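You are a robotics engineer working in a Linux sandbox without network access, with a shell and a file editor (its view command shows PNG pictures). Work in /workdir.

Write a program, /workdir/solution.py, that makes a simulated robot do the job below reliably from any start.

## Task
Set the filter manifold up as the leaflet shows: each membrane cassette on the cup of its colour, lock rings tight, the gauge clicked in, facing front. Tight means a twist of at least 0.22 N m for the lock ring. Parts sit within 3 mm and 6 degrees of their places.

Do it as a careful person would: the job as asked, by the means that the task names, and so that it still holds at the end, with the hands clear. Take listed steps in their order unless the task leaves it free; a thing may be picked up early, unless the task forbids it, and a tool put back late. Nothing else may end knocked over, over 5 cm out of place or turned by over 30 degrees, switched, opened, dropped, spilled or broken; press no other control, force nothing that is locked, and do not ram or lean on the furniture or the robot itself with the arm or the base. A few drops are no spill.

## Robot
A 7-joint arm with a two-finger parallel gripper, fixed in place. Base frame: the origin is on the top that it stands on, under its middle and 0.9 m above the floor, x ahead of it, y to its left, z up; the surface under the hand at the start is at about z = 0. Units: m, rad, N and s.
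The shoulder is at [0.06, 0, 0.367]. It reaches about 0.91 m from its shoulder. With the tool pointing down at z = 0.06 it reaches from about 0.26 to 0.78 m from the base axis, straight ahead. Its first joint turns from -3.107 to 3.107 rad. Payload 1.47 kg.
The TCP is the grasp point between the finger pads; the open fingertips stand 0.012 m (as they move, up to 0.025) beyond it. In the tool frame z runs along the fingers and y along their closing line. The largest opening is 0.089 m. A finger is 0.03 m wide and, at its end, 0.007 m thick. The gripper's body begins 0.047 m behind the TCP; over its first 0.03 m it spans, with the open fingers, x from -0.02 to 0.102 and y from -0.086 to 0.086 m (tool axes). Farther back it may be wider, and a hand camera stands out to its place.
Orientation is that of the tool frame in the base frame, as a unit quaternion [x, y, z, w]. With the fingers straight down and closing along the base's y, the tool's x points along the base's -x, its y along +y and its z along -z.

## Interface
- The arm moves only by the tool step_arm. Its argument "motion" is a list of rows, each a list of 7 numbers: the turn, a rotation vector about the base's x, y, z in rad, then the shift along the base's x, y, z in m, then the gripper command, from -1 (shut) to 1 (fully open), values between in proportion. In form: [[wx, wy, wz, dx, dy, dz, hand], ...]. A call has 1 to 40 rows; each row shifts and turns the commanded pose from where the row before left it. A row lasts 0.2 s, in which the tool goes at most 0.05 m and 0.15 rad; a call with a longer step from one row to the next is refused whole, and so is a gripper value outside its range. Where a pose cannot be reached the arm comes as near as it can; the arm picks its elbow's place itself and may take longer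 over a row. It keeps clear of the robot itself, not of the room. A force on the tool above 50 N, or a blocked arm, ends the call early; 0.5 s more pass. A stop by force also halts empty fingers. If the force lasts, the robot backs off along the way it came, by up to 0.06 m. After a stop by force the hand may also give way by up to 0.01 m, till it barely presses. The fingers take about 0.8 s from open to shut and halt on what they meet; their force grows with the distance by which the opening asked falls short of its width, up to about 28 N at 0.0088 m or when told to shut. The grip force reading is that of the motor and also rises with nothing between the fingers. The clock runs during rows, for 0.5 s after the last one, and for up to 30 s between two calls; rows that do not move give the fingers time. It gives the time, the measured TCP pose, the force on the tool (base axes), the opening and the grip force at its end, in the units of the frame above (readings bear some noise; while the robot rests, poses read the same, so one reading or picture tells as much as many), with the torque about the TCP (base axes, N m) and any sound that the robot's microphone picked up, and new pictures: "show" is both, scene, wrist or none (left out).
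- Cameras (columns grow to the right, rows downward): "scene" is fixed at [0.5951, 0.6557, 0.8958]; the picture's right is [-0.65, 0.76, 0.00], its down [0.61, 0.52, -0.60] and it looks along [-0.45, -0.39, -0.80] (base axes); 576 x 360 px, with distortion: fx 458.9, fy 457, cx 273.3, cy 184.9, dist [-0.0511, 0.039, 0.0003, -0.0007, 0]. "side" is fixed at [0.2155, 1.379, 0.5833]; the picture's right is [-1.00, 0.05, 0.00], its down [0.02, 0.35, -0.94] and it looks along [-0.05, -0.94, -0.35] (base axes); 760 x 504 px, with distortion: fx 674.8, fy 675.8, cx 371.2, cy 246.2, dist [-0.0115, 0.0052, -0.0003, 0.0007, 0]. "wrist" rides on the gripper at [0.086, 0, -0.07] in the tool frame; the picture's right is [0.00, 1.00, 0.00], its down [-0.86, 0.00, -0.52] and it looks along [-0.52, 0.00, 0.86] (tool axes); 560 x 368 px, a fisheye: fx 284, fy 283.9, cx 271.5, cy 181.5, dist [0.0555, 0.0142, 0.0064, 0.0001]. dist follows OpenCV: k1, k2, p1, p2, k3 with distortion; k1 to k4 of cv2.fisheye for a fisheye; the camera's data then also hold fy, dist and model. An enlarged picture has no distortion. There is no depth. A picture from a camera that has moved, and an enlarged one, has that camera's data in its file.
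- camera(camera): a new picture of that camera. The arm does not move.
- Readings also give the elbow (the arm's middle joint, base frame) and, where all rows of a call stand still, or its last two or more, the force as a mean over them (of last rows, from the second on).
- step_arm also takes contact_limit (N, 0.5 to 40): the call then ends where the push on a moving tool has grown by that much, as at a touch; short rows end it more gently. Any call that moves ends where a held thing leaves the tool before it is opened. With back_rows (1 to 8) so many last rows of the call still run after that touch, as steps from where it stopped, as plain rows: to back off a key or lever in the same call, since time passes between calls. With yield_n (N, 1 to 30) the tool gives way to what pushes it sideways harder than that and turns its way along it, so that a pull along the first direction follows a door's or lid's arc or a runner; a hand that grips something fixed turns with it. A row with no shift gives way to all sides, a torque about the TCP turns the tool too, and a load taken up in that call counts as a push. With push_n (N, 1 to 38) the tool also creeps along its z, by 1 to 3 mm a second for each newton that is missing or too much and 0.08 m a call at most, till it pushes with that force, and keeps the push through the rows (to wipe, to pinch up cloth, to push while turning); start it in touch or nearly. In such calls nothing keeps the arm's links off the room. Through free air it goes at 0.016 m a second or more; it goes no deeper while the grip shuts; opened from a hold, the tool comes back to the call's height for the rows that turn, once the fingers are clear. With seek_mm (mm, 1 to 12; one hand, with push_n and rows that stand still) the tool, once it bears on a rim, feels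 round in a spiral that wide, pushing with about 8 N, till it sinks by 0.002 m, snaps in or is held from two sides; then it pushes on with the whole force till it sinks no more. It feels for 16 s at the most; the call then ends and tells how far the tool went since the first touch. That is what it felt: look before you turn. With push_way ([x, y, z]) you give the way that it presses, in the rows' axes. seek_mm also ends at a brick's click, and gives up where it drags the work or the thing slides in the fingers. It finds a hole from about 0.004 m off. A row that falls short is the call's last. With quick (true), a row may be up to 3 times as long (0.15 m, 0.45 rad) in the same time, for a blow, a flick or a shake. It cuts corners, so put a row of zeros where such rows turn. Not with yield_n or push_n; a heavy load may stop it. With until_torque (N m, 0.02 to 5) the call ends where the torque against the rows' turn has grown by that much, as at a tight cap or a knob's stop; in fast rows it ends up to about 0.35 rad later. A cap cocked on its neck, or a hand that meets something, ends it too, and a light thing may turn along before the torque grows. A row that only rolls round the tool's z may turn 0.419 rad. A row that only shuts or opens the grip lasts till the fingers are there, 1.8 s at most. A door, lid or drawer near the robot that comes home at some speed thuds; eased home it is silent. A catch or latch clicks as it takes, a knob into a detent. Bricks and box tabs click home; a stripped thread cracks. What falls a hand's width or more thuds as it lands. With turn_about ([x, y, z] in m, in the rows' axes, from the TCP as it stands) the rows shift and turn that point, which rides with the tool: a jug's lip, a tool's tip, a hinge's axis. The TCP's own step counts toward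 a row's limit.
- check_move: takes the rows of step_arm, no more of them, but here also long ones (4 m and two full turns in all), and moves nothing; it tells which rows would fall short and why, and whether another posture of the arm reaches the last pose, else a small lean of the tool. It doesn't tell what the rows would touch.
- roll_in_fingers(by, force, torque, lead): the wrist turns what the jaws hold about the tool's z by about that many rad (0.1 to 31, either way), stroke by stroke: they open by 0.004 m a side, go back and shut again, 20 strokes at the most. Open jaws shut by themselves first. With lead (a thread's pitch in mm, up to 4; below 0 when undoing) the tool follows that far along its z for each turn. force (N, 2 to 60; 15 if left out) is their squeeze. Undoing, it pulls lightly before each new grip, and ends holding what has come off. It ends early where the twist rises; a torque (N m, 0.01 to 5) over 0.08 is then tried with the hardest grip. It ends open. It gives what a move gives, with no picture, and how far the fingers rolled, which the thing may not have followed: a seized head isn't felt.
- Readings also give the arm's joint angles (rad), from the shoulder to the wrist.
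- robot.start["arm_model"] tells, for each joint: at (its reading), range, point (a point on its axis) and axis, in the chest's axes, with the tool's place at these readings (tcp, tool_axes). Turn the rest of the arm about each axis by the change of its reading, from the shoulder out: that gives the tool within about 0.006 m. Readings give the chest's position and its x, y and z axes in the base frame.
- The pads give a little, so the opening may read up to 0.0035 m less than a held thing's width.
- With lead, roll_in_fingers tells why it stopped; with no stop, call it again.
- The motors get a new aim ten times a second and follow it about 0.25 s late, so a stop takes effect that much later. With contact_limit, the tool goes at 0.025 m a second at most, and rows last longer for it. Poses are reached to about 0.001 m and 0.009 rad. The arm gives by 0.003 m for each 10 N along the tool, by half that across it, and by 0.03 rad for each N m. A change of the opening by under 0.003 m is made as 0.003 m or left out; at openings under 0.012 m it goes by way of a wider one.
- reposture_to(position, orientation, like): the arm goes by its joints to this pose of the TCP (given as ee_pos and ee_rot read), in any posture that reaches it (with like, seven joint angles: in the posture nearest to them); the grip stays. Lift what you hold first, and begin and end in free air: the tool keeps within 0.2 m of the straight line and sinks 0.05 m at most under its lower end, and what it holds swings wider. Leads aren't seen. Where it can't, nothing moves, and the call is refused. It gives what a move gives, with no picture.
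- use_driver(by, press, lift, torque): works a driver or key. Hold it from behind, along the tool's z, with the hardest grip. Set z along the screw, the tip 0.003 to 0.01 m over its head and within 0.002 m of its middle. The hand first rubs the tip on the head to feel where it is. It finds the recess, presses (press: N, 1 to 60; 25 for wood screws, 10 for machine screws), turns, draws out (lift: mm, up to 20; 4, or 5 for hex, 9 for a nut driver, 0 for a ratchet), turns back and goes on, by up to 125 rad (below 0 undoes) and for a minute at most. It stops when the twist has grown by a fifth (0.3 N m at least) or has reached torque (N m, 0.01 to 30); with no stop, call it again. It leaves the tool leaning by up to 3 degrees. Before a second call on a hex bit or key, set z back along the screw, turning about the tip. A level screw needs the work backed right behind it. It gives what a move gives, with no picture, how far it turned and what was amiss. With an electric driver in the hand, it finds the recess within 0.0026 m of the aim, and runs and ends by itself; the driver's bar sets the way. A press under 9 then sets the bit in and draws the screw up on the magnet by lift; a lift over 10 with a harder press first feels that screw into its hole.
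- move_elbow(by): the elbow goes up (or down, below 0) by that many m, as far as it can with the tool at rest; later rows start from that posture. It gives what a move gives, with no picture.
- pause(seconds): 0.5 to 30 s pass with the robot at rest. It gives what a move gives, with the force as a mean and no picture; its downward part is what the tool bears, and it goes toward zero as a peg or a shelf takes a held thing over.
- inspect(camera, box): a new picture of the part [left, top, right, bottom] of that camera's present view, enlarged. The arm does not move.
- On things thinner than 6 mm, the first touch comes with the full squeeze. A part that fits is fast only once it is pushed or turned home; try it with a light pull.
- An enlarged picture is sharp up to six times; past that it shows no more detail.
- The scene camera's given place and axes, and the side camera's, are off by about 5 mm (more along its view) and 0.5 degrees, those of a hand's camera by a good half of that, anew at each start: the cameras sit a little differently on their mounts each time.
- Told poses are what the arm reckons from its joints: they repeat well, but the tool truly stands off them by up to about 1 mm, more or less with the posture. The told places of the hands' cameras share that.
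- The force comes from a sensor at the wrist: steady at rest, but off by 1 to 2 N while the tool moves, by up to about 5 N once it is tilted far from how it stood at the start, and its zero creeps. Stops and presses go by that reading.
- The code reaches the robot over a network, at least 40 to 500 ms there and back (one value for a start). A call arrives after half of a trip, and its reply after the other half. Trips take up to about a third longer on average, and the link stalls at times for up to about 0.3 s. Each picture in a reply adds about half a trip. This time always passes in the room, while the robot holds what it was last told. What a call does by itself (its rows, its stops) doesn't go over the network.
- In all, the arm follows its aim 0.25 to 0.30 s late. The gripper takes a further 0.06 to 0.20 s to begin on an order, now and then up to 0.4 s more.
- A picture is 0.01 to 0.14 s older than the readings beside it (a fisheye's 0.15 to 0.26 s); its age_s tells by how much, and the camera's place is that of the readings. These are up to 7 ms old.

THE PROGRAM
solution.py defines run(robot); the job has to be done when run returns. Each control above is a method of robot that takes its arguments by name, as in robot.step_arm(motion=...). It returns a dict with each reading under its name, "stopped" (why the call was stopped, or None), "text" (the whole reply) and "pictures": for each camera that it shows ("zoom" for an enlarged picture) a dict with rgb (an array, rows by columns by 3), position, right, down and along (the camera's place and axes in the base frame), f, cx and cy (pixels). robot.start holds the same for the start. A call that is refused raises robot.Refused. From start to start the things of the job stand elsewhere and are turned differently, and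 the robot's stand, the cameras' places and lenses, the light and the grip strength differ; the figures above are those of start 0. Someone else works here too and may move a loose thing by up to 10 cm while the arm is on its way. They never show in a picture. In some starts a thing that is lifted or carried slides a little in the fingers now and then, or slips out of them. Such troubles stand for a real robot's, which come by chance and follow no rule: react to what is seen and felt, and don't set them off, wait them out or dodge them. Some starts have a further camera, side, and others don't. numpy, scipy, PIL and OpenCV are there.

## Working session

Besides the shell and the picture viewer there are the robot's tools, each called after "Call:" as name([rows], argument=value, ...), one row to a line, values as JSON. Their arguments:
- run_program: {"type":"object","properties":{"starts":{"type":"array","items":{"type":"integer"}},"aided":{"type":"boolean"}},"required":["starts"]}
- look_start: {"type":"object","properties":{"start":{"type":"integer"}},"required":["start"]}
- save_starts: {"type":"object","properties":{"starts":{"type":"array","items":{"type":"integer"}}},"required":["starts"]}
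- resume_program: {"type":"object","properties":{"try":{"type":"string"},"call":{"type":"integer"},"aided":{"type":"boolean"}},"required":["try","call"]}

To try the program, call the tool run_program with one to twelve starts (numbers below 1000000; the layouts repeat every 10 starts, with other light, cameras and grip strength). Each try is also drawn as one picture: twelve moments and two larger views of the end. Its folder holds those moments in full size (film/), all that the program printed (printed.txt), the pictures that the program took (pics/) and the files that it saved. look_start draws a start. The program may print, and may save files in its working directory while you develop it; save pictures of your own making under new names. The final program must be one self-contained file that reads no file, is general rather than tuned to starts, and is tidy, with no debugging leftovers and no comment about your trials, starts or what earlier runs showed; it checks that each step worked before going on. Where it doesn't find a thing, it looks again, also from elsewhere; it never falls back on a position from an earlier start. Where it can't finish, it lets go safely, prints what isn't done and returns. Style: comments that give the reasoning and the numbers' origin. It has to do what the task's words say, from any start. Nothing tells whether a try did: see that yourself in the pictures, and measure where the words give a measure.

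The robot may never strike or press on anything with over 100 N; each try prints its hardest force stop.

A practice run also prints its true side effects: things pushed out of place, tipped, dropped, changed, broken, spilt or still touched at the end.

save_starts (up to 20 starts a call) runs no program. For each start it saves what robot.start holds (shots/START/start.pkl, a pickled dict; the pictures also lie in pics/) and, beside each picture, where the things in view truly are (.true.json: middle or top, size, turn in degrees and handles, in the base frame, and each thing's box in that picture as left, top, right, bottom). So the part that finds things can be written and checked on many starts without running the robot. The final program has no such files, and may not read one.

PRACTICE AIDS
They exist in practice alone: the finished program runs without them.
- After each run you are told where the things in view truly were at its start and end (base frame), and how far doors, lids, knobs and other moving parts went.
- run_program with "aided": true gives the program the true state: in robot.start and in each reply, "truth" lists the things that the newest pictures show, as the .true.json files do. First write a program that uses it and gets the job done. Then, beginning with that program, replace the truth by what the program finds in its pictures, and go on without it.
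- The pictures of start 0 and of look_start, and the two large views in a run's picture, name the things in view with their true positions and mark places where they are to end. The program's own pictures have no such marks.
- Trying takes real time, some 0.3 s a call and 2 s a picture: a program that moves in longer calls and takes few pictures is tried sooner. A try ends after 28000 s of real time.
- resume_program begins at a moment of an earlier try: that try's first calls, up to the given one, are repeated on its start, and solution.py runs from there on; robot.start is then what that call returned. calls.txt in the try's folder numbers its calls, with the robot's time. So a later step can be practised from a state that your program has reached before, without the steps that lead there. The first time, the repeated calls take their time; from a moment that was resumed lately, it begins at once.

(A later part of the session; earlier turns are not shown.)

```bash
cd /workdir && cat src/f_parts.py src/g_survey.py
```

```text
# ---------------------------------------------------------------------------------------------
# The parts, measured in enlarged pictures.  Each has its origin under its foot and z up its axis.
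# ---------------------------------------------------------------------------------------------
SUPPORT_SHAPE = [Lathe([(0, 0), (5, 0), (5, 14), (16, 14), (16, 34), (14, 34), (12.8, 32.8), (12.8, 30), (0, 30)],
                       [(16.1, 34.1), (13.9, 34.1), (12.9, 33), (12.9, 29.9), (16.1, 14.9), (5, 1)],
                       [(16.1, 15, 34), (5, 1, 14)])]
CASSETTE_SHAPE = [Lathe([(0, 0), (12.5, 0), (12.5, 10.3), (11.8, 11), (0, 11)],
                        [(9.07, 11.2), (12.52, 10.15), (12.53, 0.6)], [(12.53, 0.6, 10)])]
# A funnel is clear, but only the near halves of its lines show well, and the top one all round.
FUNNEL_SECTION = [(0, 0), (18.5, 0), (18.5, 9), (14.5, 9), (14.5, 66), (0, 66)]
FUNNEL_RIMS = [(18.55, 0.85), (18.65, 9.5), (14.6, 74.7)]
FUNNEL_SHAPE = [Lathe(FUNNEL_SECTION, FUNNEL_RIMS + [(14.8, 25.9 + 9 * k) for k in range(6)], [(14.6, 10, 75)])]
FUNNEL_SILHOUETTE = [Lathe(FUNNEL_SECTION, FUNNEL_RIMS, [(14.6, 10, 75), (18.6, 0, 9)])]
RING_SHAPE = [Lathe([(22, 0), (26, 0), (26, 30), (25, 31), (15.2, 31), (15.2, 25), (22, 25)],
                    [(26, 30.1), (15.2, 30.55), (25.85, 0), (21.5, 1)], [(26, 0, 30)])]
GAUGE_SHAPE = [Lathe([(0, 0), (4, 0), (4, 12), (8, 12), (8, 24), (0, 24)],
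                     [(4, 0), (8, 12.2)], [(4, 0, 12), (7.9, 12, 23)]),
               Lathe([(0, 0), (19, 0), (20, 1), (20, 19), (19, 20), (0, 20)], [(19.05, 0), (20, 19.05), (18, 20.25)],
                     [(20, 1, 19)], pose(turn(0, np.pi / 2), [0, 10 * MM, 43 * MM]))]
CUP_SHAPE = [Lathe([(0, 47), (21, 47), (21, 75), (18, 75), (16.5, 73.3), (16.5, 62.7), (7, 62.7), (5.6, 61), (0, 61)],
                   [(21.1, 74.5), (18, 74.9), (16.5, 73.3), (6.95, 62.85), (5.5, 61.2), (21.2, 61.2), (21.2, 47.4)],
                   [(21.2, 48, 74)])]
PORT_SHAPE = [Lathe([(4.2, 38), (9, 38), (9, 54), (5.7, 54), (4.2, 52.5)],
                    [(9, 53.5), (5.6, 54), (4.4, 52.6)], [(9, 42, 53)])]
YAWS = np.radians(range(0, 360, 15))
SPINS = pose(turn(2, YAWS))


def drums(*sizes, frame=pose()):
    return [drum(frame, *np.array(size) * MM) for size in sizes]


def placed(things, frame):
    """Copies of lathes or solids whose frames were given in `frame`."""
    copies = [copy.copy(thing) for thing in things]
    for thing in copies:
        thing.frame = frame @ thing.frame
    return copies


@dataclass(frozen=True)
class Hold:
    """A way to hold a part, in mm: the width between the pads, the stretch of the part's axis beside
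    which they may bear, and the hand's turn about that axis (for a part that isn't round)."""
    width: float
    band: tuple
    spin: float = 0.0


@dataclass(eq=False)
class Kind:
    """A kind of part.  Heights are those of its foot above the bench, in mm."""
    name: str
    shape: list
    bulk: list
    skin: list  # circles on its surface at which its shade is read
    shades: tuple
    holds: tuple
    rests: tuple  # the ways it can lie on the bench, the upright one first if it has one
    seat: float  # when fitted
    release: float  # when let go: the pads can't follow a support or cassette into its recess
    entry: float  # when just clear of what it goes into or over
    clarity: float  # the least share of its outline that shows as an edge in an enlarged picture
    in_rack: float = 0  # in a hole of the rack; 0 if it has no stem

    @property
    def rough(self):
        """Its shape in a wide picture, in which a funnel's lines are too fine to show."""
        return FUNNEL_SILHOUETTE if self.shape is FUNNEL_SHAPE else self.shape

    @cached_property
    def corners(self):
        """Points round the ends and the middle of each of its drums."""
        a = np.radians(range(0, 360, 30))
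        ring = np.concatenate([np.c_[np.cos(a), np.sin(a), 0 * a + z] for z in (-1, 0, 1)])
        return np.concatenate([carry(d.frame, ring * np.array(d.half)[[0, 0, 1]]) for d in self.bulk])

    @cached_property
    def middle(self):
        return np.array([0, 0, self.corners[:, 2].max() / 2])

    @cached_property
    def size(self):
        return np.linalg.norm(self.corners - self.middle, axis=1).max()

    def resting(self, axes):
        """The pose with these axes in which it touches the bench and has its middle over the origin."""
        return pose(axes, [*-(axes @ self.middle)[:2], -(self.corners @ axes.T)[:, 2].min()])

    @cached_property
    def standing(self):
        """The poses in which it stands upright over the origin, on the bench or in the rack."""
        return list(pose(turn(2, YAWS[:12] if len(self.holds) > 1 else [0]), self.in_rack * MM * UP))

    @cached_property
    def lying(self):
        """The other poses in which it can rest over the origin."""
        return [self.resting(turn(2, yaw) @ axes) for axes in self.rests if axes[2, 2] < 0.99
                for yaw in (YAWS if axes[2, 2] > -0.99 else [0])]


def leans(*degrees):
    return tuple(turn(1, np.radians(degrees)))


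COLOURS = {"red": 0, "yellow": 45, "blue": 220}  # hues in degrees
SUPPORT = Kind("support", SUPPORT_SHAPE, drums((5, 0, 14), (16, 14, 34)), [(15, 34.1), (16.1, 24)], ("grey", "light"),
               (Hold(32, (14, 34)),), leans(52, 90, 180), seat=49, release=56, entry=75, clarity=0.55, in_rack=6)
CASSETTE = Kind("cassette", CASSETTE_SHAPE, drums((12.5, 0, 11)), [(11, 11.1), (12.6, 5)], tuple(COLOURS),
                (Hold(25, (0.5, 10.5)),), leans(0, 90, 180), seat=79, release=82.2, entry=83, clarity=0.6)
FUNNEL = Kind("funnel", FUNNEL_SHAPE, drums((18.5, 0, 9), (14.4, 9, 75)), [(14.4, 40)], ("grey", "light"),
              (Hold(29, (13, 74)),), leans(0, 93.5, 180), seat=83.5, release=84.5, entry=90, clarity=0.38)
RING = Kind("lock ring", RING_SHAPE, drums((26, 0, 31)), [(20.5, 31.1), (26.1, 15)], ("dark", "grey"),
            (Hold(52, (1, 30)),), leans(0, 90, 180), seat=69, release=75, entry=159, clarity=0.5)
GAUGE = Kind("gauge", GAUGE_SHAPE, drums((4, 0, 12), (8, 12, 24)) + drums((20, 0, 20), frame=GAUGE_SHAPE[1].frame),
             [(8.1, 18)], ("dark", "grey", "light", "yellow", "red"),
             tuple(Hold(*((40, (37, 49)) if k % 2 else (20, (26, 60))), k * np.pi / 2) for k in range(4)),
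             (turn(0, np.pi / 2), *leans(112)), seat=42, release=42, entry=54, clarity=0.48, in_rack=8)
ORDER = (SUPPORT, CASSETTE, FUNNEL, RING, GAUGE)  # the leaflet's steps
MANIFOLD_BULK = [box(pose(), np.array(low) * MM, np.array(high) * MM) for low, high in (
    ((-155, -16, 0), (155, 16, 44)), ((-175, -5, 20), (-155, 5, 38)),
    ((-138, -48, 0), (-112, 48, 18)), ((112, -48, 0), (138, 48, 18)))]
CUP_SPACING, PORT_OFFSET = 90 * MM, 142 * MM
HOLE_SPACING, RACK_WIDTH, RACK_HEIGHT = 60 * MM, 52 * MM, 20 * MM


@dataclass(eq=False)
class Part:
    kind: Kind
    frame: np.ndarray
    shade: str

    @property
    def middle(self):
        return carry(self.frame, [self.kind.middle])[0]


@dataclass(eq=False)
class Seat:
    """A cup (named by its colour) or the gauge's port, and the kinds of part that have been fitted on it."""
    name: str
    frame: np.ndarray
    stack: list = field(default_factory=list)
    fast: bool = False  # its ring is tight, or its gauge clicked in

    def place_of(self, height):
        return shifted(self.frame, height * MM * UP)

    def fitted(self, kind):
        """The pose of a part on it.  A ring rests on its thread until it is screwed down."""
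        return self.place_of(kind.release if kind is RING and not self.fast else kind.seat)

    def takes(self, part):
        """Whether a part sits right.  Of the task's 3 mm and 6 degrees, some is kept for the error of measuring.

        Sideways there is more leeway: a part that is upright and right down can only be within its 1.3 mm of play.
        """
        kind, local = part.kind, np.linalg.inv(self.frame) @ part.frame
        askew = max(angle_between(local[:3, axis], np.eye(3)[axis]) for axis in ((1, 2) if kind is GAUGE else (2,)))
        return (askew < np.radians(4.5) and np.hypot(*local[:2, 3]) < 4.5 * MM
                and kind.seat - 2.4 < local[2, 3] / MM < (kind.release if kind is RING else kind.seat) + 2.4
                and all(earlier in self.stack for earlier in ORDER[:ORDER.index(kind)] if kind is not GAUGE)
                and (kind is not CASSETTE or part.shade == self.name))

    @property
    def span(self):
        """The heights between which it shows, with what is on it."""
        tops = [kind.seat * MM + 2 * kind.middle[2] for kind in self.stack]
        return (0.038, max([0.054, *tops])) if self.name == "port" else (0.047, max([0.075, *tops]))

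    @property
    def middle(self):
        return self.frame[:3, 3] + np.mean(self.span) * UP

    @property
    def size(self):
        return np.hypot(np.ptp(self.span) / 2, 0.021 if self.stack or self.name != "port" else 0.01)

    @property
    def layers(self):
        """The (shape, pose) of the seat itself and of each part on it."""
        own = PORT_SHAPE if self.name == "port" else CUP_SHAPE
        return [(own, self.frame)] + [(kind.shape, self.fitted(kind)) for kind in self.stack]

    @property
    def shape(self):
        return [lathe for shape, frame in self.layers for lathe in placed(shape, np.linalg.inv(self.frame) @ frame)]

    @property
    def solids(self):
        own = drums((9, 40, 54) if self.name == "port" else (21.2, 40, 75), frame=self.frame)
        return own + [solid for kind in self.stack for solid in placed(kind.bulk, self.fitted(kind))]


class Fence:
    """The room in which the hand may move.  The shelf over the back of the bench is out of the camera's
    sight, so the hand keeps to the convex hull of the work (plus its own 0.17 m) and 0.55 m round the column."""
    WAYS = turn(2, np.radians(range(0, 360, 15)))[:, :, 0]

    def __init__(self, points):
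        self.reach = np.max([self.WAYS @ SHOULDER + 0.55] + [self.WAYS @ point + 0.17 for point in points], 0)

    def distance(self, points):
        return (self.reach - points @ self.WAYS.T).min(-1)


class Bench:
    """What is known of the bench.  The manifold's x points to its port, and its front is on its -y side."""

    def __init__(self):
        self.leaflets, self.seats, self.loose = [], [], []
        self.holes = []  # places on the bench under the rack's holes
        self.places = []  # wherever a thing of the job is or has been
        self.fixtures = []  # the manifold's body and the rack
        self.screens = []  # the fixtures and the leaflets
        self.bare = np.zeros((0, 4))  # spots of empty bench, with the room round each

    def update(self):
        """Work out the fixtures anew.  The rack is known piece by piece from its holes."""
        self.fixtures = placed(MANIFOLD_BULK, self.seats[1].frame) if self.seats else []
        for hole in self.holes:
            nearest = sorted(self.holes, key=lambda other: np.linalg.norm(other - hole))[:2]
            half = np.array([HOLE_SPACING, RACK_WIDTH, RACK_HEIGHT]) / 2
            self.fixtures.append(Solid(pose(in_line(nearest)[:3, :3], hole + half * UP), tuple(half)))
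        self.screens[:] = self.fixtures + self.leaflets

    def set_manifold(self, places, names):
        """Note where the cups and, last, the port are."""
        known = {seat.name: seat for seat in self.seats}
        self.seats = [known.get(name) or Seat(name, pose()) for name in names]
        for seat, place in zip(self.seats, places):
            seat.frame = pose(in_line(places[:3])[:3, :3], place)
        self.places += list(places)
        self.update()

    def add(self, part):
        self.loose.append(part)
        self.places.append(part.middle)
        hole = part.frame[:3, 3] * [1, 1, 0]
        if part.frame[2, 2] > 0.99 and abs(part.frame[2, 3] / MM - part.kind.in_rack) < 3 < part.kind.in_rack:
            self.holes = [other for other in self.holes if np.linalg.norm(other - hole) > HOLE_SPACING / 2] + [hole]
            self.update()

    def seats_for(self, kind):
        return self.seats[3:] if kind is GAUGE else self.seats[:3]

    def steps_left(self):
        """The (kind, seat) that are still to do, in the leaflet's order."""
        return [(kind, seat) for kind in ORDER for seat in self.seats_for(kind)
                if kind not in seat.stack or kind in (RING, GAUGE) and not seat.fast]

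    def missing(self, kind):
        """How many parts of a kind are neither fitted nor known to lie somewhere."""
        known = sum(kind in seat.stack for seat in self.seats) + sum(part.kind is kind for part in self.loose)
        return max((1 if kind is GAUGE else 3) - known, 0)

    def shades_sought(self, kind):
        """The shades that a missing part can have: there is one cassette of each colour."""
        known = [part.shade for part in self.loose] + [seat.name for seat in self.seats if kind in seat.stack]
        return [name for name in kind.shades if kind is not CASSETTE or name not in known]

    def lacks(self, part):
        return part.kind is not CASSETTE or part.shade in self.shades_sought(CASSETTE)

    def things(self, without=None):
        return (self.screens + [solid for seat in self.seats for solid in seat.solids]
                + [solid for part in self.loose if part is not without for solid in placed(part.kind.bulk, part.frame)])

    def solids(self, without=None):
        return self.things(without) + STAND + [BENCH, Fence(self.places)]

    def shapes(self, near, without=None):
        """The (shape, frame) that may hide something at a point, but for the one in the frame `without`."""
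        shapes = [(seat.shape, seat.frame) for seat in self.seats] + [(p.kind.shape, p.frame) for p in self.loose]
        return [(shape, frame) for shape, frame in shapes
                if frame is not without and np.linalg.norm((frame[:3, 3] - near)[:2]) < 0.11]


# ---------------------------------------------------------------------------------------------
# Finding things in wide pictures.
# ---------------------------------------------------------------------------------------------
def triangulate(views):
    """Points in space for the printed or patterned spots that two pictures share, and where they were seen from."""
    sift, spots, points = cv2.SIFT_create(contrastThreshold=0.012), [], [np.zeros((0, 6))]
    for view in views:
        keys, marks = sift.detectAndCompute(cv2.cvtColor(view.rgb, cv2.COLOR_RGB2GRAY), None)
        rays = view.rays(np.array([key.pt for key in keys]).reshape(-1, 2))
        free = view.shows(view.eye + 0.2 * rays)
        if free.sum() > 2:
            spots.append((view.eye, rays[free], marks[free]))
    for (eye_a, rays_a, marks_a), (eye_b, rays_b, marks_b) in combinations(spots, 2):
        pairs = np.array([(m.queryIdx, m.trainIdx) for m, n in cv2.BFMatcher().knnMatch(marks_a, marks_b, k=2)
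                          if m.distance < 0.85 * n.distance], int).reshape(-1, 2)
        a, b = rays_a[pairs[:, 0]], rays_b[pairs[:, 1]]
        normal, base = np.cross(a, b), eye_b - eye_a
        sine = np.linalg.norm(normal, axis=1) + 1e-9
        depth = np.sum(np.cross(base, b) * normal, 1) / sine ** 2
        meet = (sine > 0.2) & (np.abs(normal @ base) / sine < 5 * MM) & (depth > 0.08) & (depth < 0.8)
        points.append(np.c_[eye_a + depth[:, None] * a, eye_a + 0 * a][meet])
    return np.hsplit(np.concatenate(points), 2)


def find_leaflets(views):
    """Solids for the leaflets: sheets of 420 x 300 mm that stand on the bench and lean back by 28 degrees."""
    lean, solids = np.radians(28), []
    yaws, lines = np.radians(np.arange(0, 360, 1.5)), np.arange(0.15, 1.0, 0.004)
    points, eyes = triangulate(views)
    left = (points[:, 2] > 0.03) & (points[:, 2] < 0.28)
    while True:
        points, eyes = points[left], eyes[left]
        # For each way of facing, every point votes for the line on which its sheet would stand.
        feet = np.c_[-np.sin(yaws), np.cos(yaws), np.full(len(yaws), -np.tan(lean))] @ points.T
        votes = np.array([np.convolve(np.histogram(row, lines)[0], [1, 2, 3, 2, 1], "same") for row in feet])
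        facing, line = np.unravel_index(votes.argmax(), votes.shape)
        frame = pose(turn(2, yaws[facing])) @ pose(turn(0, -lean), [0, lines[line] + 0.002, 0])
        x, y, z = carry(np.linalg.inv(frame), points).T
        along = np.sort(x[np.abs(y) < 0.012])
        if len(along) < 20:
            return solids
        first = along[np.argmax(np.searchsorted(along, along + 0.42) - np.arange(len(along)))]
        sheet = (x >= first) & (x < first + 0.42) & (np.abs(y) < 0.012)
        low, high = np.percentile(x[sheet], [1, 99])
        unseen = np.clip(0.42 - (high - low), 0.015, 0.06)
        left = (np.abs(y) > 0.05) | (x < low - 0.1) | (x > high + 0.1)
        if np.sum(z[sheet] > 0.11) >= max(8, 0.15 * sheet.sum()):  # only a leaflet is that tall
            solids.append(box(frame, (low - unseen, 0, 0), (high + unseen, 0.1, 0.3), 10 * MM))
            left &= ~blocks(solids[-1], eyes + unit(points - eyes), eyes)  # its look-alike panels give false points


# The bench is mapped in 5 mm cells and searched in squares of 10 x 10 cells, as far as the arm reaches.
MAP = np.stack(np.meshgrid(np.arange(-50, 200), np.arange(-190, 190), [2], indexing="ij"), -1)[:, :, 0] * 5 * MM


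def squares(cells):
    return cells.reshape(len(cells) // 10, 10, -1, 10, *cells.shape[2:]).swapaxes(1, 2).reshape(-1, 100, *cells.shape[2:])


SPOTS = squares(MAP).mean(1) * [1, 1, 0]


def clutter(views):
    """How strong the edges are in each cell: under 0.2 on bare bench, over 0.5 on things, NaN if unseen."""
    total, weight = np.zeros(MAP.shape[:2]), np.zeros(MAP.shape[:2])
    for view in views:
        nearness = view.shows(MAP.reshape(-1, 3)).reshape(total.shape) / np.sum((MAP - view.eye) ** 2, -1)
        strength = sample(view.edges(1.4)[0], view.project(MAP))[..., 0]
        total += nearness * np.minimum(np.sqrt(strength) / 0.08, 1)
        weight += nearness
    return np.where(weight > 0, cv2.GaussianBlur(total / np.maximum(weight, 1e-9), (0, 0), 1.5), np.nan)


def busy_spots(cells):
    return SPOTS[(squares(cells) > 0.35).any(1) & (np.linalg.norm(SPOTS[:, :2] - SHOULDER[:2], axis=1) < 0.9)]


def bare_spots(cells, beside):
    """(x, y, 0, room) of spots with over 45 mm of bare bench all round.  The floor looks bare too,
    so they have to be on the same bare stretch as one of the places `beside`."""
    room = cv2.distanceTransform(np.uint8(cells < 0.3), cv2.DIST_L2, 5) * 5 * MM
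    stretches = cv2.connectedComponents(np.uint8(room > 0.01))[1]
    near = np.min([np.linalg.norm(MAP - place, axis=-1) for place in beside], 0) < 0.07
    bare = np.isin(stretches, stretches[near]) & (room > 0.045)
    return np.dstack([MAP * [1, 1, 0], room])[::4, ::4][bare[::4, ::4]]


def shade(views, shape, frame, skin, share=0.25):
    """'red', 'yellow' or 'blue' if more than a share of the skin is coloured; else 'dark', 'grey' or 'light'."""
    hue, saturation, brightness = paint(views, shape, frame, skin).T
    coloured = (saturation > 0.27) & (brightness > 0.2)
    if coloured.sum() > share * len(hue):
        return max(COLOURS, key=lambda name: np.cos(np.radians(hue[coloured] - COLOURS[name])).sum())
    return ("dark", "grey", "light")[np.searchsorted([0.28, 0.5], np.median(brightness) if len(hue) else 0.4)]


def best_views(views, point, count):
    seeing = [view for view in views if view.shows(point + grid(0.015, 0.015), 6).mean() > 0.6]
    return sorted(seeing, key=lambda view: view.pixel_size(point))[:count]


def scan(views, shape, middle, rests, spots, suits, most):
    """The best poses of a shape that lies in one of the `rests` at one of the spots and that `suits`."""
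    def strongest(found, count):
        kept = []
        for score, frame in sorted(found, key=lambda item: -item[0]):
            apart = [np.linalg.norm(carry(frame - other, [middle, 2 * middle]), axis=1).max() for _, other in kept]
            if len(kept) < count and score > 0.15 and min(apart, default=1) > 0.015 and suits(frame):
                kept.append((score, frame))
        return kept

    found = []
    for spot in spots:
        near = best_views(views, spot + carry(rests[0], [middle])[0], 3)
        found += [climb(near, shape, shifted(rest, spot), [(28, 4)]) for rest in rests]
    return strongest([climb(views, shape, frame, [(6, 2)]) for _, frame in strongest(found, 2 * most)], most)


def find_manifold(views, spots):
    """The manifold's pose and its cups' colours from barb to port, or None: three coloured bands in a row."""
    def band(frame):  # from above it is a thin sickle, and the camera may still be a few mm off
        return shade(views, CUP_SHAPE, frame, [(21.4, 59), (21.4, 54), (21.4, 49), (25, 49)], share=0.025)

    cups = scan(views, CUP_SHAPE, 0.06 * UP, [pose()], spots, lambda frame: band(frame) in COLOURS, 10)
    rows = []
    for (_, first), (_, second) in permutations(cups, 2):
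        span = (second - first)[:3, 3]
        for count in (1, 2):  # the two are neighbours or the two ends
            if abs(np.linalg.norm(span) - count * CUP_SPACING) < 0.012:
                start = pose(turn(2, np.arctan2(span[1], span[0])), first[:3, 3])
                fits = [climb(views, CUP_SHAPE, shifted(start, i * span / count), [(6, 2)]) for i in range(3)]
                colours = [band(at) for _, at in fits]
                if set(colours) == set(COLOURS):
                    rows.append((sum(score for score, _ in fits), [at[:3, 3] for _, at in fits], colours))
    if not rows:
        return None
    _, places, colours = max(rows, key=lambda row: row[0])
    ways = []
    for step in (1, -1):
        frame = in_line(places[::step])
        port = climb(views, PORT_SHAPE, frame @ pose(place=[PORT_OFFSET, 0, 0]), [(4, 2)])
        brass = shade(views, PORT_SHAPE, port[1], [(7.5, 54.1)]) == "yellow"
        ways.append((port[0] + brass, frame, colours[::step]))
    return max(ways, key=lambda way: way[0])[1:]
```

```bash
cd /workdir && cat src/h_eye.py src/i_plan.py
```

```text
# ---------------------------------------------------------------------------------------------
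# The wrist camera.
# ---------------------------------------------------------------------------------------------
class Eye:
    """Takes pictures with the arm at rest and measures things in them."""

    def __init__(self, arm, bench):
        self.arm, self.bench = arm, bench
        self.mount = pose()
        self.drifts = []
        self.lens = arm.robot.camera(camera="wrist")["pictures"]["wrist"]

    def view_from(self, tool, opening):
        """The camera as it would stand with the tool there, for working out what it would see."""
        right, down, along, position = (tool @ CAMERA_ON_TOOL)[:3].T
        picture = dict(self.lens, right=right, down=down, along=along, position=position)
        return View(picture, opening, self.mount, self.bench.screens)

    def developed(self, picture):
        """The camera's told place is steadily about 1 mm off the tool's, which is what the arm goes by."""
        self.drifts.append(picture["position"] - (self.arm.tool @ CAMERA_ON_TOOL)[:3, 3])
        picture = dict(picture, position=picture["position"] - np.mean(self.drifts[-20:], 0))
        return View(picture, self.arm.width, self.mount, self.bench.screens)

    def wide(self):
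        self.arm.rest()
        return self.developed(self.arm.robot.camera(camera="wrist")["pictures"]["wrist"])

    def close(self, point, radius):
        """An enlarged picture of a ball of this radius round a point."""
        self.arm.rest()
        view = self.view_from(self.arm.tool, self.arm.width)
        half = np.clip(1.1 * radius / view.pixel_size(point), 31, 170)  # 31 px: the sixfold limit of detail
        middle = np.clip(view.project(point), half, view.size - half)
        reply = self.arm.robot.inspect(camera="wrist", box=np.r_[middle - half, middle + half].tolist())
        return self.developed(reply["pictures"]["zoom"])

    def calibrate(self, sightings, points):
        """Work out the camera's mount and some points of known height from (posture, point, view, where it appeared).

        Postures and points are given by their numbers.  A sighting is good to 0.2 mm across the line of sight and
        0.7 mm along it.  The mount is told to 2.5 mm and 0.3 degrees, and each posture to 0.5 mm and 0.1 degrees.
        """
        postures, numbers, views, places = zip(*sightings)
        told = np.array([view.told for view in views])
        local = np.array([carry(np.linalg.inv(view.frame), [place])[0] for view, place in zip(views, places)])

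        def unpack(x):
            mount, errors, moves = np.split(x, [6, len(x) - points.size])
            errors = errors.reshape(-1, 6)[list(postures)]
            return (pose(rotation(0.005 * mount[3:]), 2.5 * MM * mount[:3]),
                    pose(rotation(0.002 * errors[:, 3:]), 0.5 * MM * errors[:, :3]),
                    points + moves.reshape(-1, 3) * [10, 10, 0.5] * MM)

        def misses(x):
            mount, errors, moved = unpack(x)
            cameras = told @ mount
            miss = carry(pose(errors[:, :3, :3] @ cameras[:, :3, :3], (errors + cameras)[:, :3, 3]), local[:, None])
            miss = miss[:, 0] - moved[list(numbers)]
            sight = unit(moved[list(numbers)] - cameras[:, :3, 3])
            depth = np.sum(miss * sight, 1, keepdims=True) * sight
            return np.r_[x, 2 * np.arcsinh(((miss - depth) / 0.2 + depth / 0.7) / MM / 2).ravel()]

        self.mount[:], _, moved = unpack(least_squares(misses, np.zeros(12 + 6 * max(postures) + points.size)).x)
        return moved


def foremost(tries, count):
    """The poses of the best few of some (score, pose)."""
    return [frame for _, frame in sorted(tries, key=lambda item: -item[0])[:count]]


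def turned(kind, frame, axis, angle):
    """A part's pose after a turn about an axis through its middle."""
    middle = carry(frame, [kind.middle])[0]
    return pose(rotation(angle * axis), middle) @ shifted(frame, -middle)


def locate(views, kind, frame, reach, others, yaws=(0,)):
    """Measure a part that rests within `reach` mm of a pose, give or take a turn; returns (pose, quality)."""
    if angle_between(frame[:3, 2], UP) < 0.035:  # so small a lean is an error of the last measurement
        frame = turned(kind, frame, np.cross(frame[:3, 2], UP), 1)
    upright = kind is not GAUGE and abs(frame[2, 2]) > 0.99
    tries = [climb(views, kind.shape, turned(kind, frame, UP, yaw), [(reach, 1.5), (1.5, 0.5)], others=others)
             for yaw in ((0,) if upright else yaws)]
    return refine(views, kind.shape, foremost(tries, 1)[0], freedom(2, 0.7, 0.015, 0 if upright else 0.08), others)


def likeliest(views, kind, fits, others):
    """Of some (pose, quality), the one that explains the most edges.  A cassette that is upside down
    shows all the outline that it has on an upright one too, so the share alone would not do."""
    return max(fits, key=lambda fit: (fit[1] - 0.4) * sum(
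        len(view.outline(kind.shape, fit[0], 2 * MM, others)[0]) for view in views))


def locate_fallen(views, kind, middle, others):
    """Measure a part that rests on the bench in any way, near a point; returns (pose, quality)."""
    tries = [climb(views, kind.rough, shifted(rest, middle * [1, 1, 0]), [(14, 2)], others=others)
             for rest in kind.standing + kind.lying]
    fits = [locate(views, kind, start, 6, others, np.radians(range(-9, 10, 3))) for start in foremost(tries, 6)]
    return likeliest(views, kind, fits, others)


def locate_askew(views, kind, middle, others):
    """Measure a part that leans on something, in two or more pictures; returns (pose, quality).

    The ways that its axis may point are tried so closely that its ends are never more than 3 mm off.
    """
    count = int(4 * np.pi * (kind.size / 0.005) ** 2)
    axes = turn(2, np.arange(count) * np.pi * (3 - np.sqrt(5))) @ turn(1, np.arccos(np.linspace(1, -1, count)))
    if kind is GAUGE:  # it stands in a hole or lies, but leans only a little
        axes = np.array([rest[:3, :3] for rest in kind.standing + kind.lying])
    starts = pose(axes, middle - axes @ kind.middle)
    fits = []
    for start in foremost([climb(views, kind.rough, start, [(15, 3)], np.eye(3), others) for start in starts], 8):
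        tries = [climb(views, kind.shape, turned(kind, start, nudge, 1), [(3, 1)], np.eye(3), others)
                 for nudge in grid(0.002, 0.002, np.eye(3)) / kind.size]
        fits.append(refine(views, kind.shape, foremost(tries, 1)[0], freedom(2, 2, 0.08, 0.08), others))
    return likeliest(views, kind, fits, others)


def locate_held(view, kind, frame):
    """Measure a part in the fingers; returns (pose, quality).  Between flat pads it can only slide and pitch.

    One picture tells its pose to about 1 mm and 2 degrees, which is no better than the grasp was aimed.
    So a small difference is only half believed; a large one means that it has slid, and that is downward.
    """
    x, y, z = view.tool[:3, :3].T
    side = unit(np.cross(y, UP))
    down, pads = np.cross(y, side), view.tool[:3, 3] + 0.015 * z

    def spread(sink, slide, pitch):
        pivot = np.cross(y, frame[:3, 3] - pads)
        return np.array([[*down * sink * MM, 0, 0, 0], [*side * slide * MM, 0, 0, 0], [*y * 0.5 * MM, 0, 0, 0],
                         [*pivot * pitch, *y * pitch], [0, 0, 0, *x * 0.008]]).T

    def unlikely(start, offsets):
        """What a pose gives up against others that look the same: 0.01 a mm sideways and 0.005 a degree."""
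        moved = carry(start @ np.linalg.inv(frame), [pads])[0] + offsets - pads
        return 10 * np.abs(moved @ side) + 0.3 * angle_between(start[:3, 2], frame[:3, 2])

    def best(start, offsets, step):
        scores = match([view], kind.shape, start, offsets, step) - unlikely(start, offsets)
        return scores.max(), shifted(start, offsets[scores.argmax()])

    sinks, slides = np.meshgrid(np.arange(-0.008, 2 * kind.middle[2], 1.5 * MM), np.arange(-9, 10, 1.5) * MM)
    tries = []
    for pitch in np.radians(range(-32, 33, 4)):
        pitched = pose(rotation(pitch * y), pads) @ shifted(frame, -pads)
        _, start = best(pitched, np.outer(sinks, down) + np.outer(slides, side), 1.5 * MM)
        tries.append(best(start, grid(1.5 * MM, 0.5 * MM, np.array([down, side, y])), 0.5 * MM))
    fits = [refine([view], kind.shape, start, spread(2, 0.7, 0.05)) for start in foremost(tries, 3)]
    slid = max(fits, key=lambda fit: fit[1] - 2 * unlikely(fit[0], 0))
    kept = refine([view], kind.shape, frame, spread(0.6, 0.6, 0.012))
    return slid if slid[1] > kept[1] + 0.08 else kept


def along_axis(views, shape, frame, heights, others):
    """The best match near an upright axis, at one of some heights (mm).

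    In one picture a shift along the line of sight shows only as a slight change of size,
    so of two poses that look alike, the one nearer the axis wins, by 0.02 a mm.
    """
    offsets = (grid(4 * MM, MM)[:, None] + np.outer(heights, UP) * MM).reshape(-1, 3)
    scores = match(views, shape, frame, offsets, MM, others) - 20 * np.linalg.norm(offsets[:, :2], axis=1)
    return climb(views, shape, shifted(frame, offsets[scores.argmax()]), [(0.5, 0.5)], others=others)[1]


def locate_seat(view, seat, others):
    """Measure a seat; returns its pose, or None if it isn't seen.

    What counts is the topmost part on it, as the next one goes onto that.  But that may be hidden,
    and a funnel's lines look all alike from above; then the cup itself has to do.
    """
    layers = seat.layers
    for shape, frame in (layers[-1], layers[0]):
        if shape is not FUNNEL_SHAPE:
            rest = others + [layer for layer in layers if layer[0] is not shape]
            start = along_axis([view], shape, frame, range(-6, 1) if shape is RING_SHAPE else [0], rest)
            found, quality = refine([view], shape, start, freedom(1.5, 0.4, 0), rest)
            if quality > 0.4:  # the held part and its shadow cover some of it
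                return shifted(seat.frame, (found - frame)[:3, 3] * [1, 1, 0])
    return None


def locate_seated(views, kind, frame, others):
    """Measure a part that should sit in this pose, but may be higher or lower; returns (pose, quality)."""
    frame = along_axis(views, kind.shape, frame, range(-7 if kind is RING else -3, 9), others)
    return refine(views, kind.shape, frame, freedom(1, 2, 0.04, 0.08 * (kind is GAUGE)), others)


def dial_side_up(views, frame):
    """The gauge's pose with the white dial, not the black back, on its -y side."""
    front, back = (np.sum(paint(views, GAUGE_SHAPE, frame, [(12, z)], GAUGE_SHAPE[1].frame)[:, 2].clip(0, 0.7) - 0.35)
                   for z in (20.1, -0.1))
    return frame if front >= back else frame @ pose(turn(2, np.pi))


def described(views, kind, frame):
    """A measured part, with what its colours tell."""
    frame = dial_side_up(views, frame) if kind is GAUGE else frame
    return Part(kind, frame, shade(views, kind.shape, frame, kind.skin))


# ---------------------------------------------------------------------------------------------
# Choosing grasps.  A grasp is the tool's pose in the part's frame.  The hand may lean about the
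# fingers' closing line by any angle, which serves beside the stand, far out, and for fallen parts.
# ---------------------------------------------------------------------------------------------
FINGER_GAP = 6 * MM  # between a part and each open finger; parts are measured to about 1 mm
RELEASE_GAP = 3.5 * MM  # less will do for letting go, as the part is then midway between them
SQUEEZE = 10 * MM  # asking for 8.8 mm less than a part's width gives the full grip
CLEAR_HEIGHT = 0.095  # the tallest loose part, a funnel, is 75 mm high
HOVER = 0.075  # from a lock ring, this lifts the fingertips 9 mm clear of its funnel


@cache
def grasp_groups(kind):
    """For each hold and lean, the grasps that are firm and leave the palm clear: (hold, grasps, costs)."""
    groups = []
    for hold in kind.holds:
        width = hold.width * MM
        axis = np.arange(*hold.band, 0.5)[:, None] * MM * UP
        for lean in np.radians(range(-150, 151, 15)):
            # The part's axis passes through one of these points of the pad, at any height.
            pads = np.array([(x, 0, -back) for x, back in ((0, 0), (-9, 0), (9, 0), (0, 8), (0, 16))]) * MM
            pads = pads[:1 if lean == 0 else 5] + fingertip(width) * UP
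            step = max(1, np.ptp(hold.band) // 20) * (1 if lean == 0 else 2)
            heights = np.arange(hold.band[0] - 4, hold.band[1], step) * MM
            axes = turn(2, hold.spin) @ turn(1, np.pi + lean)
            grasps = pose(axes, (heights[:, None, None] * UP - pads @ axes.T).reshape(-1, 3))
            x, _, z = np.moveaxis(carry(np.linalg.inv(grasps), axis) - fingertip(width) * UP, -1, 0)
            touch = (np.abs(x) < PAD_HALF_WIDTH - MM) & (z < 0) & (z > 2 * MM - PAD_LENGTH)
            length = touch.sum(1) * 0.5 * MM
            centre = (touch @ axis[:, 2]) / np.maximum(touch.sum(1), 1)
            costs = 1.3 * abs(lean) + 6 * MM / (length + MM) + 8 * np.abs(centre - kind.middle[2])
            costs += 15 * np.abs(np.sum(touch * x, 1)) / np.maximum(touch.sum(1), 1)
            palm = hand_gap(grasps, hand_balls(width + 2 * FINGER_GAP), kind.bulk)
            good = (length >= (9 if hold.width == 40 else 4) * MM) & (palm > 0)
            if good.any():
                groups.append((hold, grasps[good], costs[good]))
    return sorted(groups, key=lambda group: group[2].min())


@dataclass(eq=False)
class Stop:
    """Where a part is picked up or put down: the poses it may have there, and how far it must rise to be free."""
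    frames: np.ndarray
    rise: float = 20 * MM  # the longest stem is 14 mm
    gap: float = RELEASE_GAP
    landmark: tuple = None  # (shape, pose) of what the camera should see there
    seat: Seat = None


def stop_at(kind, frames, **details):
    frames = np.reshape(frames, (-1, 1, 4, 4))
    return Stop((frames if kind is GAUGE else frames @ SPINS).reshape(-1, 4, 4), **details)


def seat_stop(kind, seat):
    rise = (kind.entry - kind.release + 9) * MM
    return stop_at(kind, seat.place_of(kind.release), rise=rise, landmark=(seat.shape, seat.frame), seat=seat)


def part_stop(part):
    return stop_at(part.kind, part.frame, gap=FINGER_GAP, landmark=(part.kind.shape, part.frame))


def way_in(tools, rise):
    """Four poses for each tool pose: hovering over all loose things, halfway, straight above, and itself."""
    above = shifted(tools, rise * UP)
    hover = shifted(above, -max(0.06 - rise, 0.015) * tools[..., :3, 2])
    hover[..., 2, 3] = np.maximum(hover[..., 2, 3], CLEAR_HEIGHT + 0.025)
    return np.stack([hover, (hover + above) / 2, above, tools], -3)


@dataclass(eq=False)
class Leg:
    """The way in to a stop: the tool's poses, the posture at the first of them, and the part's pose at the last."""
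    cost: float
    tools: np.ndarray
    joints: np.ndarray
    frame: np.ndarray


class Planner:
    def __init__(self, arm, eye, bench):
        self.arm, self.eye, self.bench = arm, eye, bench
        self.refused = []  # tool poses that the robot would not go to, or that did not serve

    def untried(self, tools):
        """Which tool poses differ from all the refused ones, by 4 degrees or 20 mm."""
        differences = np.abs(tools[..., None, :, :] - np.reshape(self.refused, (-1, 4, 4)))
        return (differences > [0.07, 0.07, 0.07, 0.02]).any((-1, -2)).all(-1)

    def hand_costs(self, part, hold, grasps, stop, slack=0.0):
        """The ways in for all grasps and all the stop's poses, and what each costs in nearness to other things."""
        solids, balls = self.bench.solids(part), hand_balls(hold.width * MM + 2 * stop.gap)
        ways = way_in(stop.frames @ grasps[:, None], stop.rise)
        # What the part stands on is meant to be close.  The tips stand further out once they have closed.
        foot = stop.frames[0, :3, 3]
        under = [solid for solid in solids if solid is BENCH or solid.distance(foot) < 0.03 and solid not in STAND]
        shut = hand_balls(hold.width * MM)
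        free = hand_gap(ways[:, :, 3], np.r_[balls, shut[shut[:, 3] == 0]], under) > -slack
        free[free] = self.untried(ways[free][:, 3]) & (hand_gap(ways[free][:, :3], balls, under) > -slack).all(1)
        room = hand_gap(ways[free], balls, [solid for solid in solids if solid not in under]).min(1)
        carried = (ways @ np.linalg.inv(grasps)[:, None, None])[free][:, :2]
        room = np.minimum(room, hand_gap(carried, as_balls(part.kind.corners), solids).min(1) + 6 * MM)
        costs = np.full(free.shape, np.inf)
        costs[free] = 1.5 * crowding(room, 0.012)
        return ways, costs

    def best_leg(self, part, hold, ways, costs, stop):
        """The best of the ways in for one grasp, counting the arm's posture and the camera's view."""
        opening, best = hold.width * MM + 2 * stop.gap, Leg(np.inf, None, None, None)
        free = np.flatnonzero(np.isfinite(costs))
        rough = costs[free] + rough_postures(ways[free][:, ::3], self.arm.joints)[1].min(-1).max(-1)
        for i, estimate in sorted(zip(free, rough), key=lambda item: item[1])[:10]:
            if estimate >= best.cost:
                break
            cost, joints = posture_path(ways[i], hand_balls(opening), self.bench.solids(part), self.arm.joints)
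            if np.isfinite(cost) and stop.landmark:
                others = self.bench.shapes(stop.frames[0, :3, 3], stop.landmark[1])
                share = self.eye.view_from(ways[i, 0], opening).outline(*stop.landmark, 5 * MM, others)[2]
                cost += 3 * max(0.8 - share, 0)
            if cost + costs[i] < best.cost:
                best = Leg(cost + costs[i], ways[i], joints[0], stop.frames[i])
        return best

    def leg(self, part, hold, grasp, stop):
        """The way to put a held part down at a stop, or None.  It may have slid, so the tips may just touch there."""
        ways, costs = self.hand_costs(part, hold, grasp[None], stop, slack=3.5 * MM)
        leg = self.best_leg(part, hold, ways[0], costs[0], stop) if np.isfinite(costs).any() else None
        return leg if leg and np.isfinite(leg.cost) else None

    def transfer(self, part, start, goal):
        """The best grasp that serves at both stops, as (hold, grasp, leg at the start), or None."""
        best, least = None, np.inf
        for hold, grasps, costs in grasp_groups(part.kind):
            if least < costs.min() + 1.0:  # two legs cost about 1 at the best
                break
            ends = []
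            for stop in (start, goal):
                ends.append(self.hand_costs(part, hold, grasps, stop))
                free = np.isfinite(ends[-1][1]).any(1)
                ends, grasps, costs = [(ways[free], more[free]) for ways, more in ends], grasps[free], costs[free]
            # A higher grasp often clears more turns of the hand, and so more postures of the arm.
            barred = sum(np.isinf(more).mean(1) for _, more in ends)
            promise = costs + barred + sum(more.min(1) for _, more in ends)
            for i in dict.fromkeys([*np.argsort(promise)[:1], *np.argsort(barred + 0.01 * costs)[:1]]):
                first = self.best_leg(part, hold, ends[0][0][i], ends[0][1][i], start)
                if costs[i] + first.cost < least:
                    total = costs[i] + first.cost + self.best_leg(part, hold, ends[1][0][i], ends[1][1][i], goal).cost
                    if total < least:
                        best, least = (hold, grasps[i], first), total
        return best

    def parkings(self, part):
        """Stops at which to put a part down and take it anew, the handiest first.

        Upright is best.  One that is upside down has to go by way of its side, as the hand can't get under it.
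        """
        def unhandy(places):  # the arm has the most ways to reach a place 0.45 m from its column
            return np.abs(np.linalg.norm(places[..., :2] - SHOULDER[:2], axis=-1) - 0.45)

        kind, bench = part.kind, self.bench
        holes = [hole for hole in sorted(bench.holes, key=unhandy)
                 if all(np.linalg.norm((hole - other.middle)[:2]) > 0.035 for other in bench.loose)]
        bare, spots = bench.bare[:, :3], []
        room = np.min([bench.bare[:, 3]] + [solid.distance(bare + 0.07 * UP) for solid in bench.solids(part)
                                            if solid is not BENCH], 0)
        room = np.min([room] + [solid.distance(bare) for solid in bench.things(part)], 0)
        merit = np.minimum(room, 0.14) - 0.25 * unhandy(bare) - 0.08 * np.linalg.norm(bare - part.middle, axis=1)
        for i in np.argsort(-merit):
            if len(spots) < 3 and room[i] > 0.045 and all(np.linalg.norm(bare[i] - spot) > 0.12 for spot in spots):
                spots.append(bare[i])
        upright = pose(turn(2, YAWS if kind is GAUGE else [0]), kind.in_rack * MM * UP)
        stops = [stop_at(kind, shifted(upright, place)) for place in (holes if kind.in_rack else spots)]
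        side = kind.resting(min(kind.rests, key=lambda axes: abs(axes[2, 2])))
        sides = np.concatenate([SPINS @ side @ SPINS[spin] for spin in (0, 12)])
        return stops + [Stop(shifted(sides, spot)) for spot in spots]

    def stroke(self, seat, tips, width, lengths):
        """A turn of the upright hand round a seat, with its tips at a height and closed to a width (both in mm).

        It is as many steps of 15 degrees long as there is room for, out of `lengths`.  Returns the tool's
        pose at its start, its angle, and the posture HOVER above that; or None.
        """
        balls, solids = hand_balls(width * MM + 2 * FINGER_GAP), self.bench.solids()
        tools = seat.place_of(tips) @ SPINS[::-1] @ pose(turn(1, np.pi), fingertip(width * MM) * UP)
        around = [solid for solid in solids if solid.distance(seat.place_of(90)[:3, 3]) > 0.01]
        costs = np.where(self.untried(tools), crowding(hand_gap(tools, balls, around), 0.008), np.inf)
        best, least = None, np.inf
        for steps in lengths:
            bother = 6 / max(steps, 1)  # short strokes take many grips
            for first in range(len(tools) if least > bother + 1.5 else 0):
                turns = np.arange(first, first + steps + 1) % len(tools)
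                if costs[turns].max() + bother < least:
                    path = np.array([shifted(tools[first], HOVER * UP), *tools[turns]])
                    cost, joints = posture_path(path, balls, solids, self.arm.joints)
                    if cost + costs[turns].max() + bother < least:
                        best, least = (tools[first], steps * YAWS[1], joints[0]), cost + costs[turns].max() + bother
        return best
```

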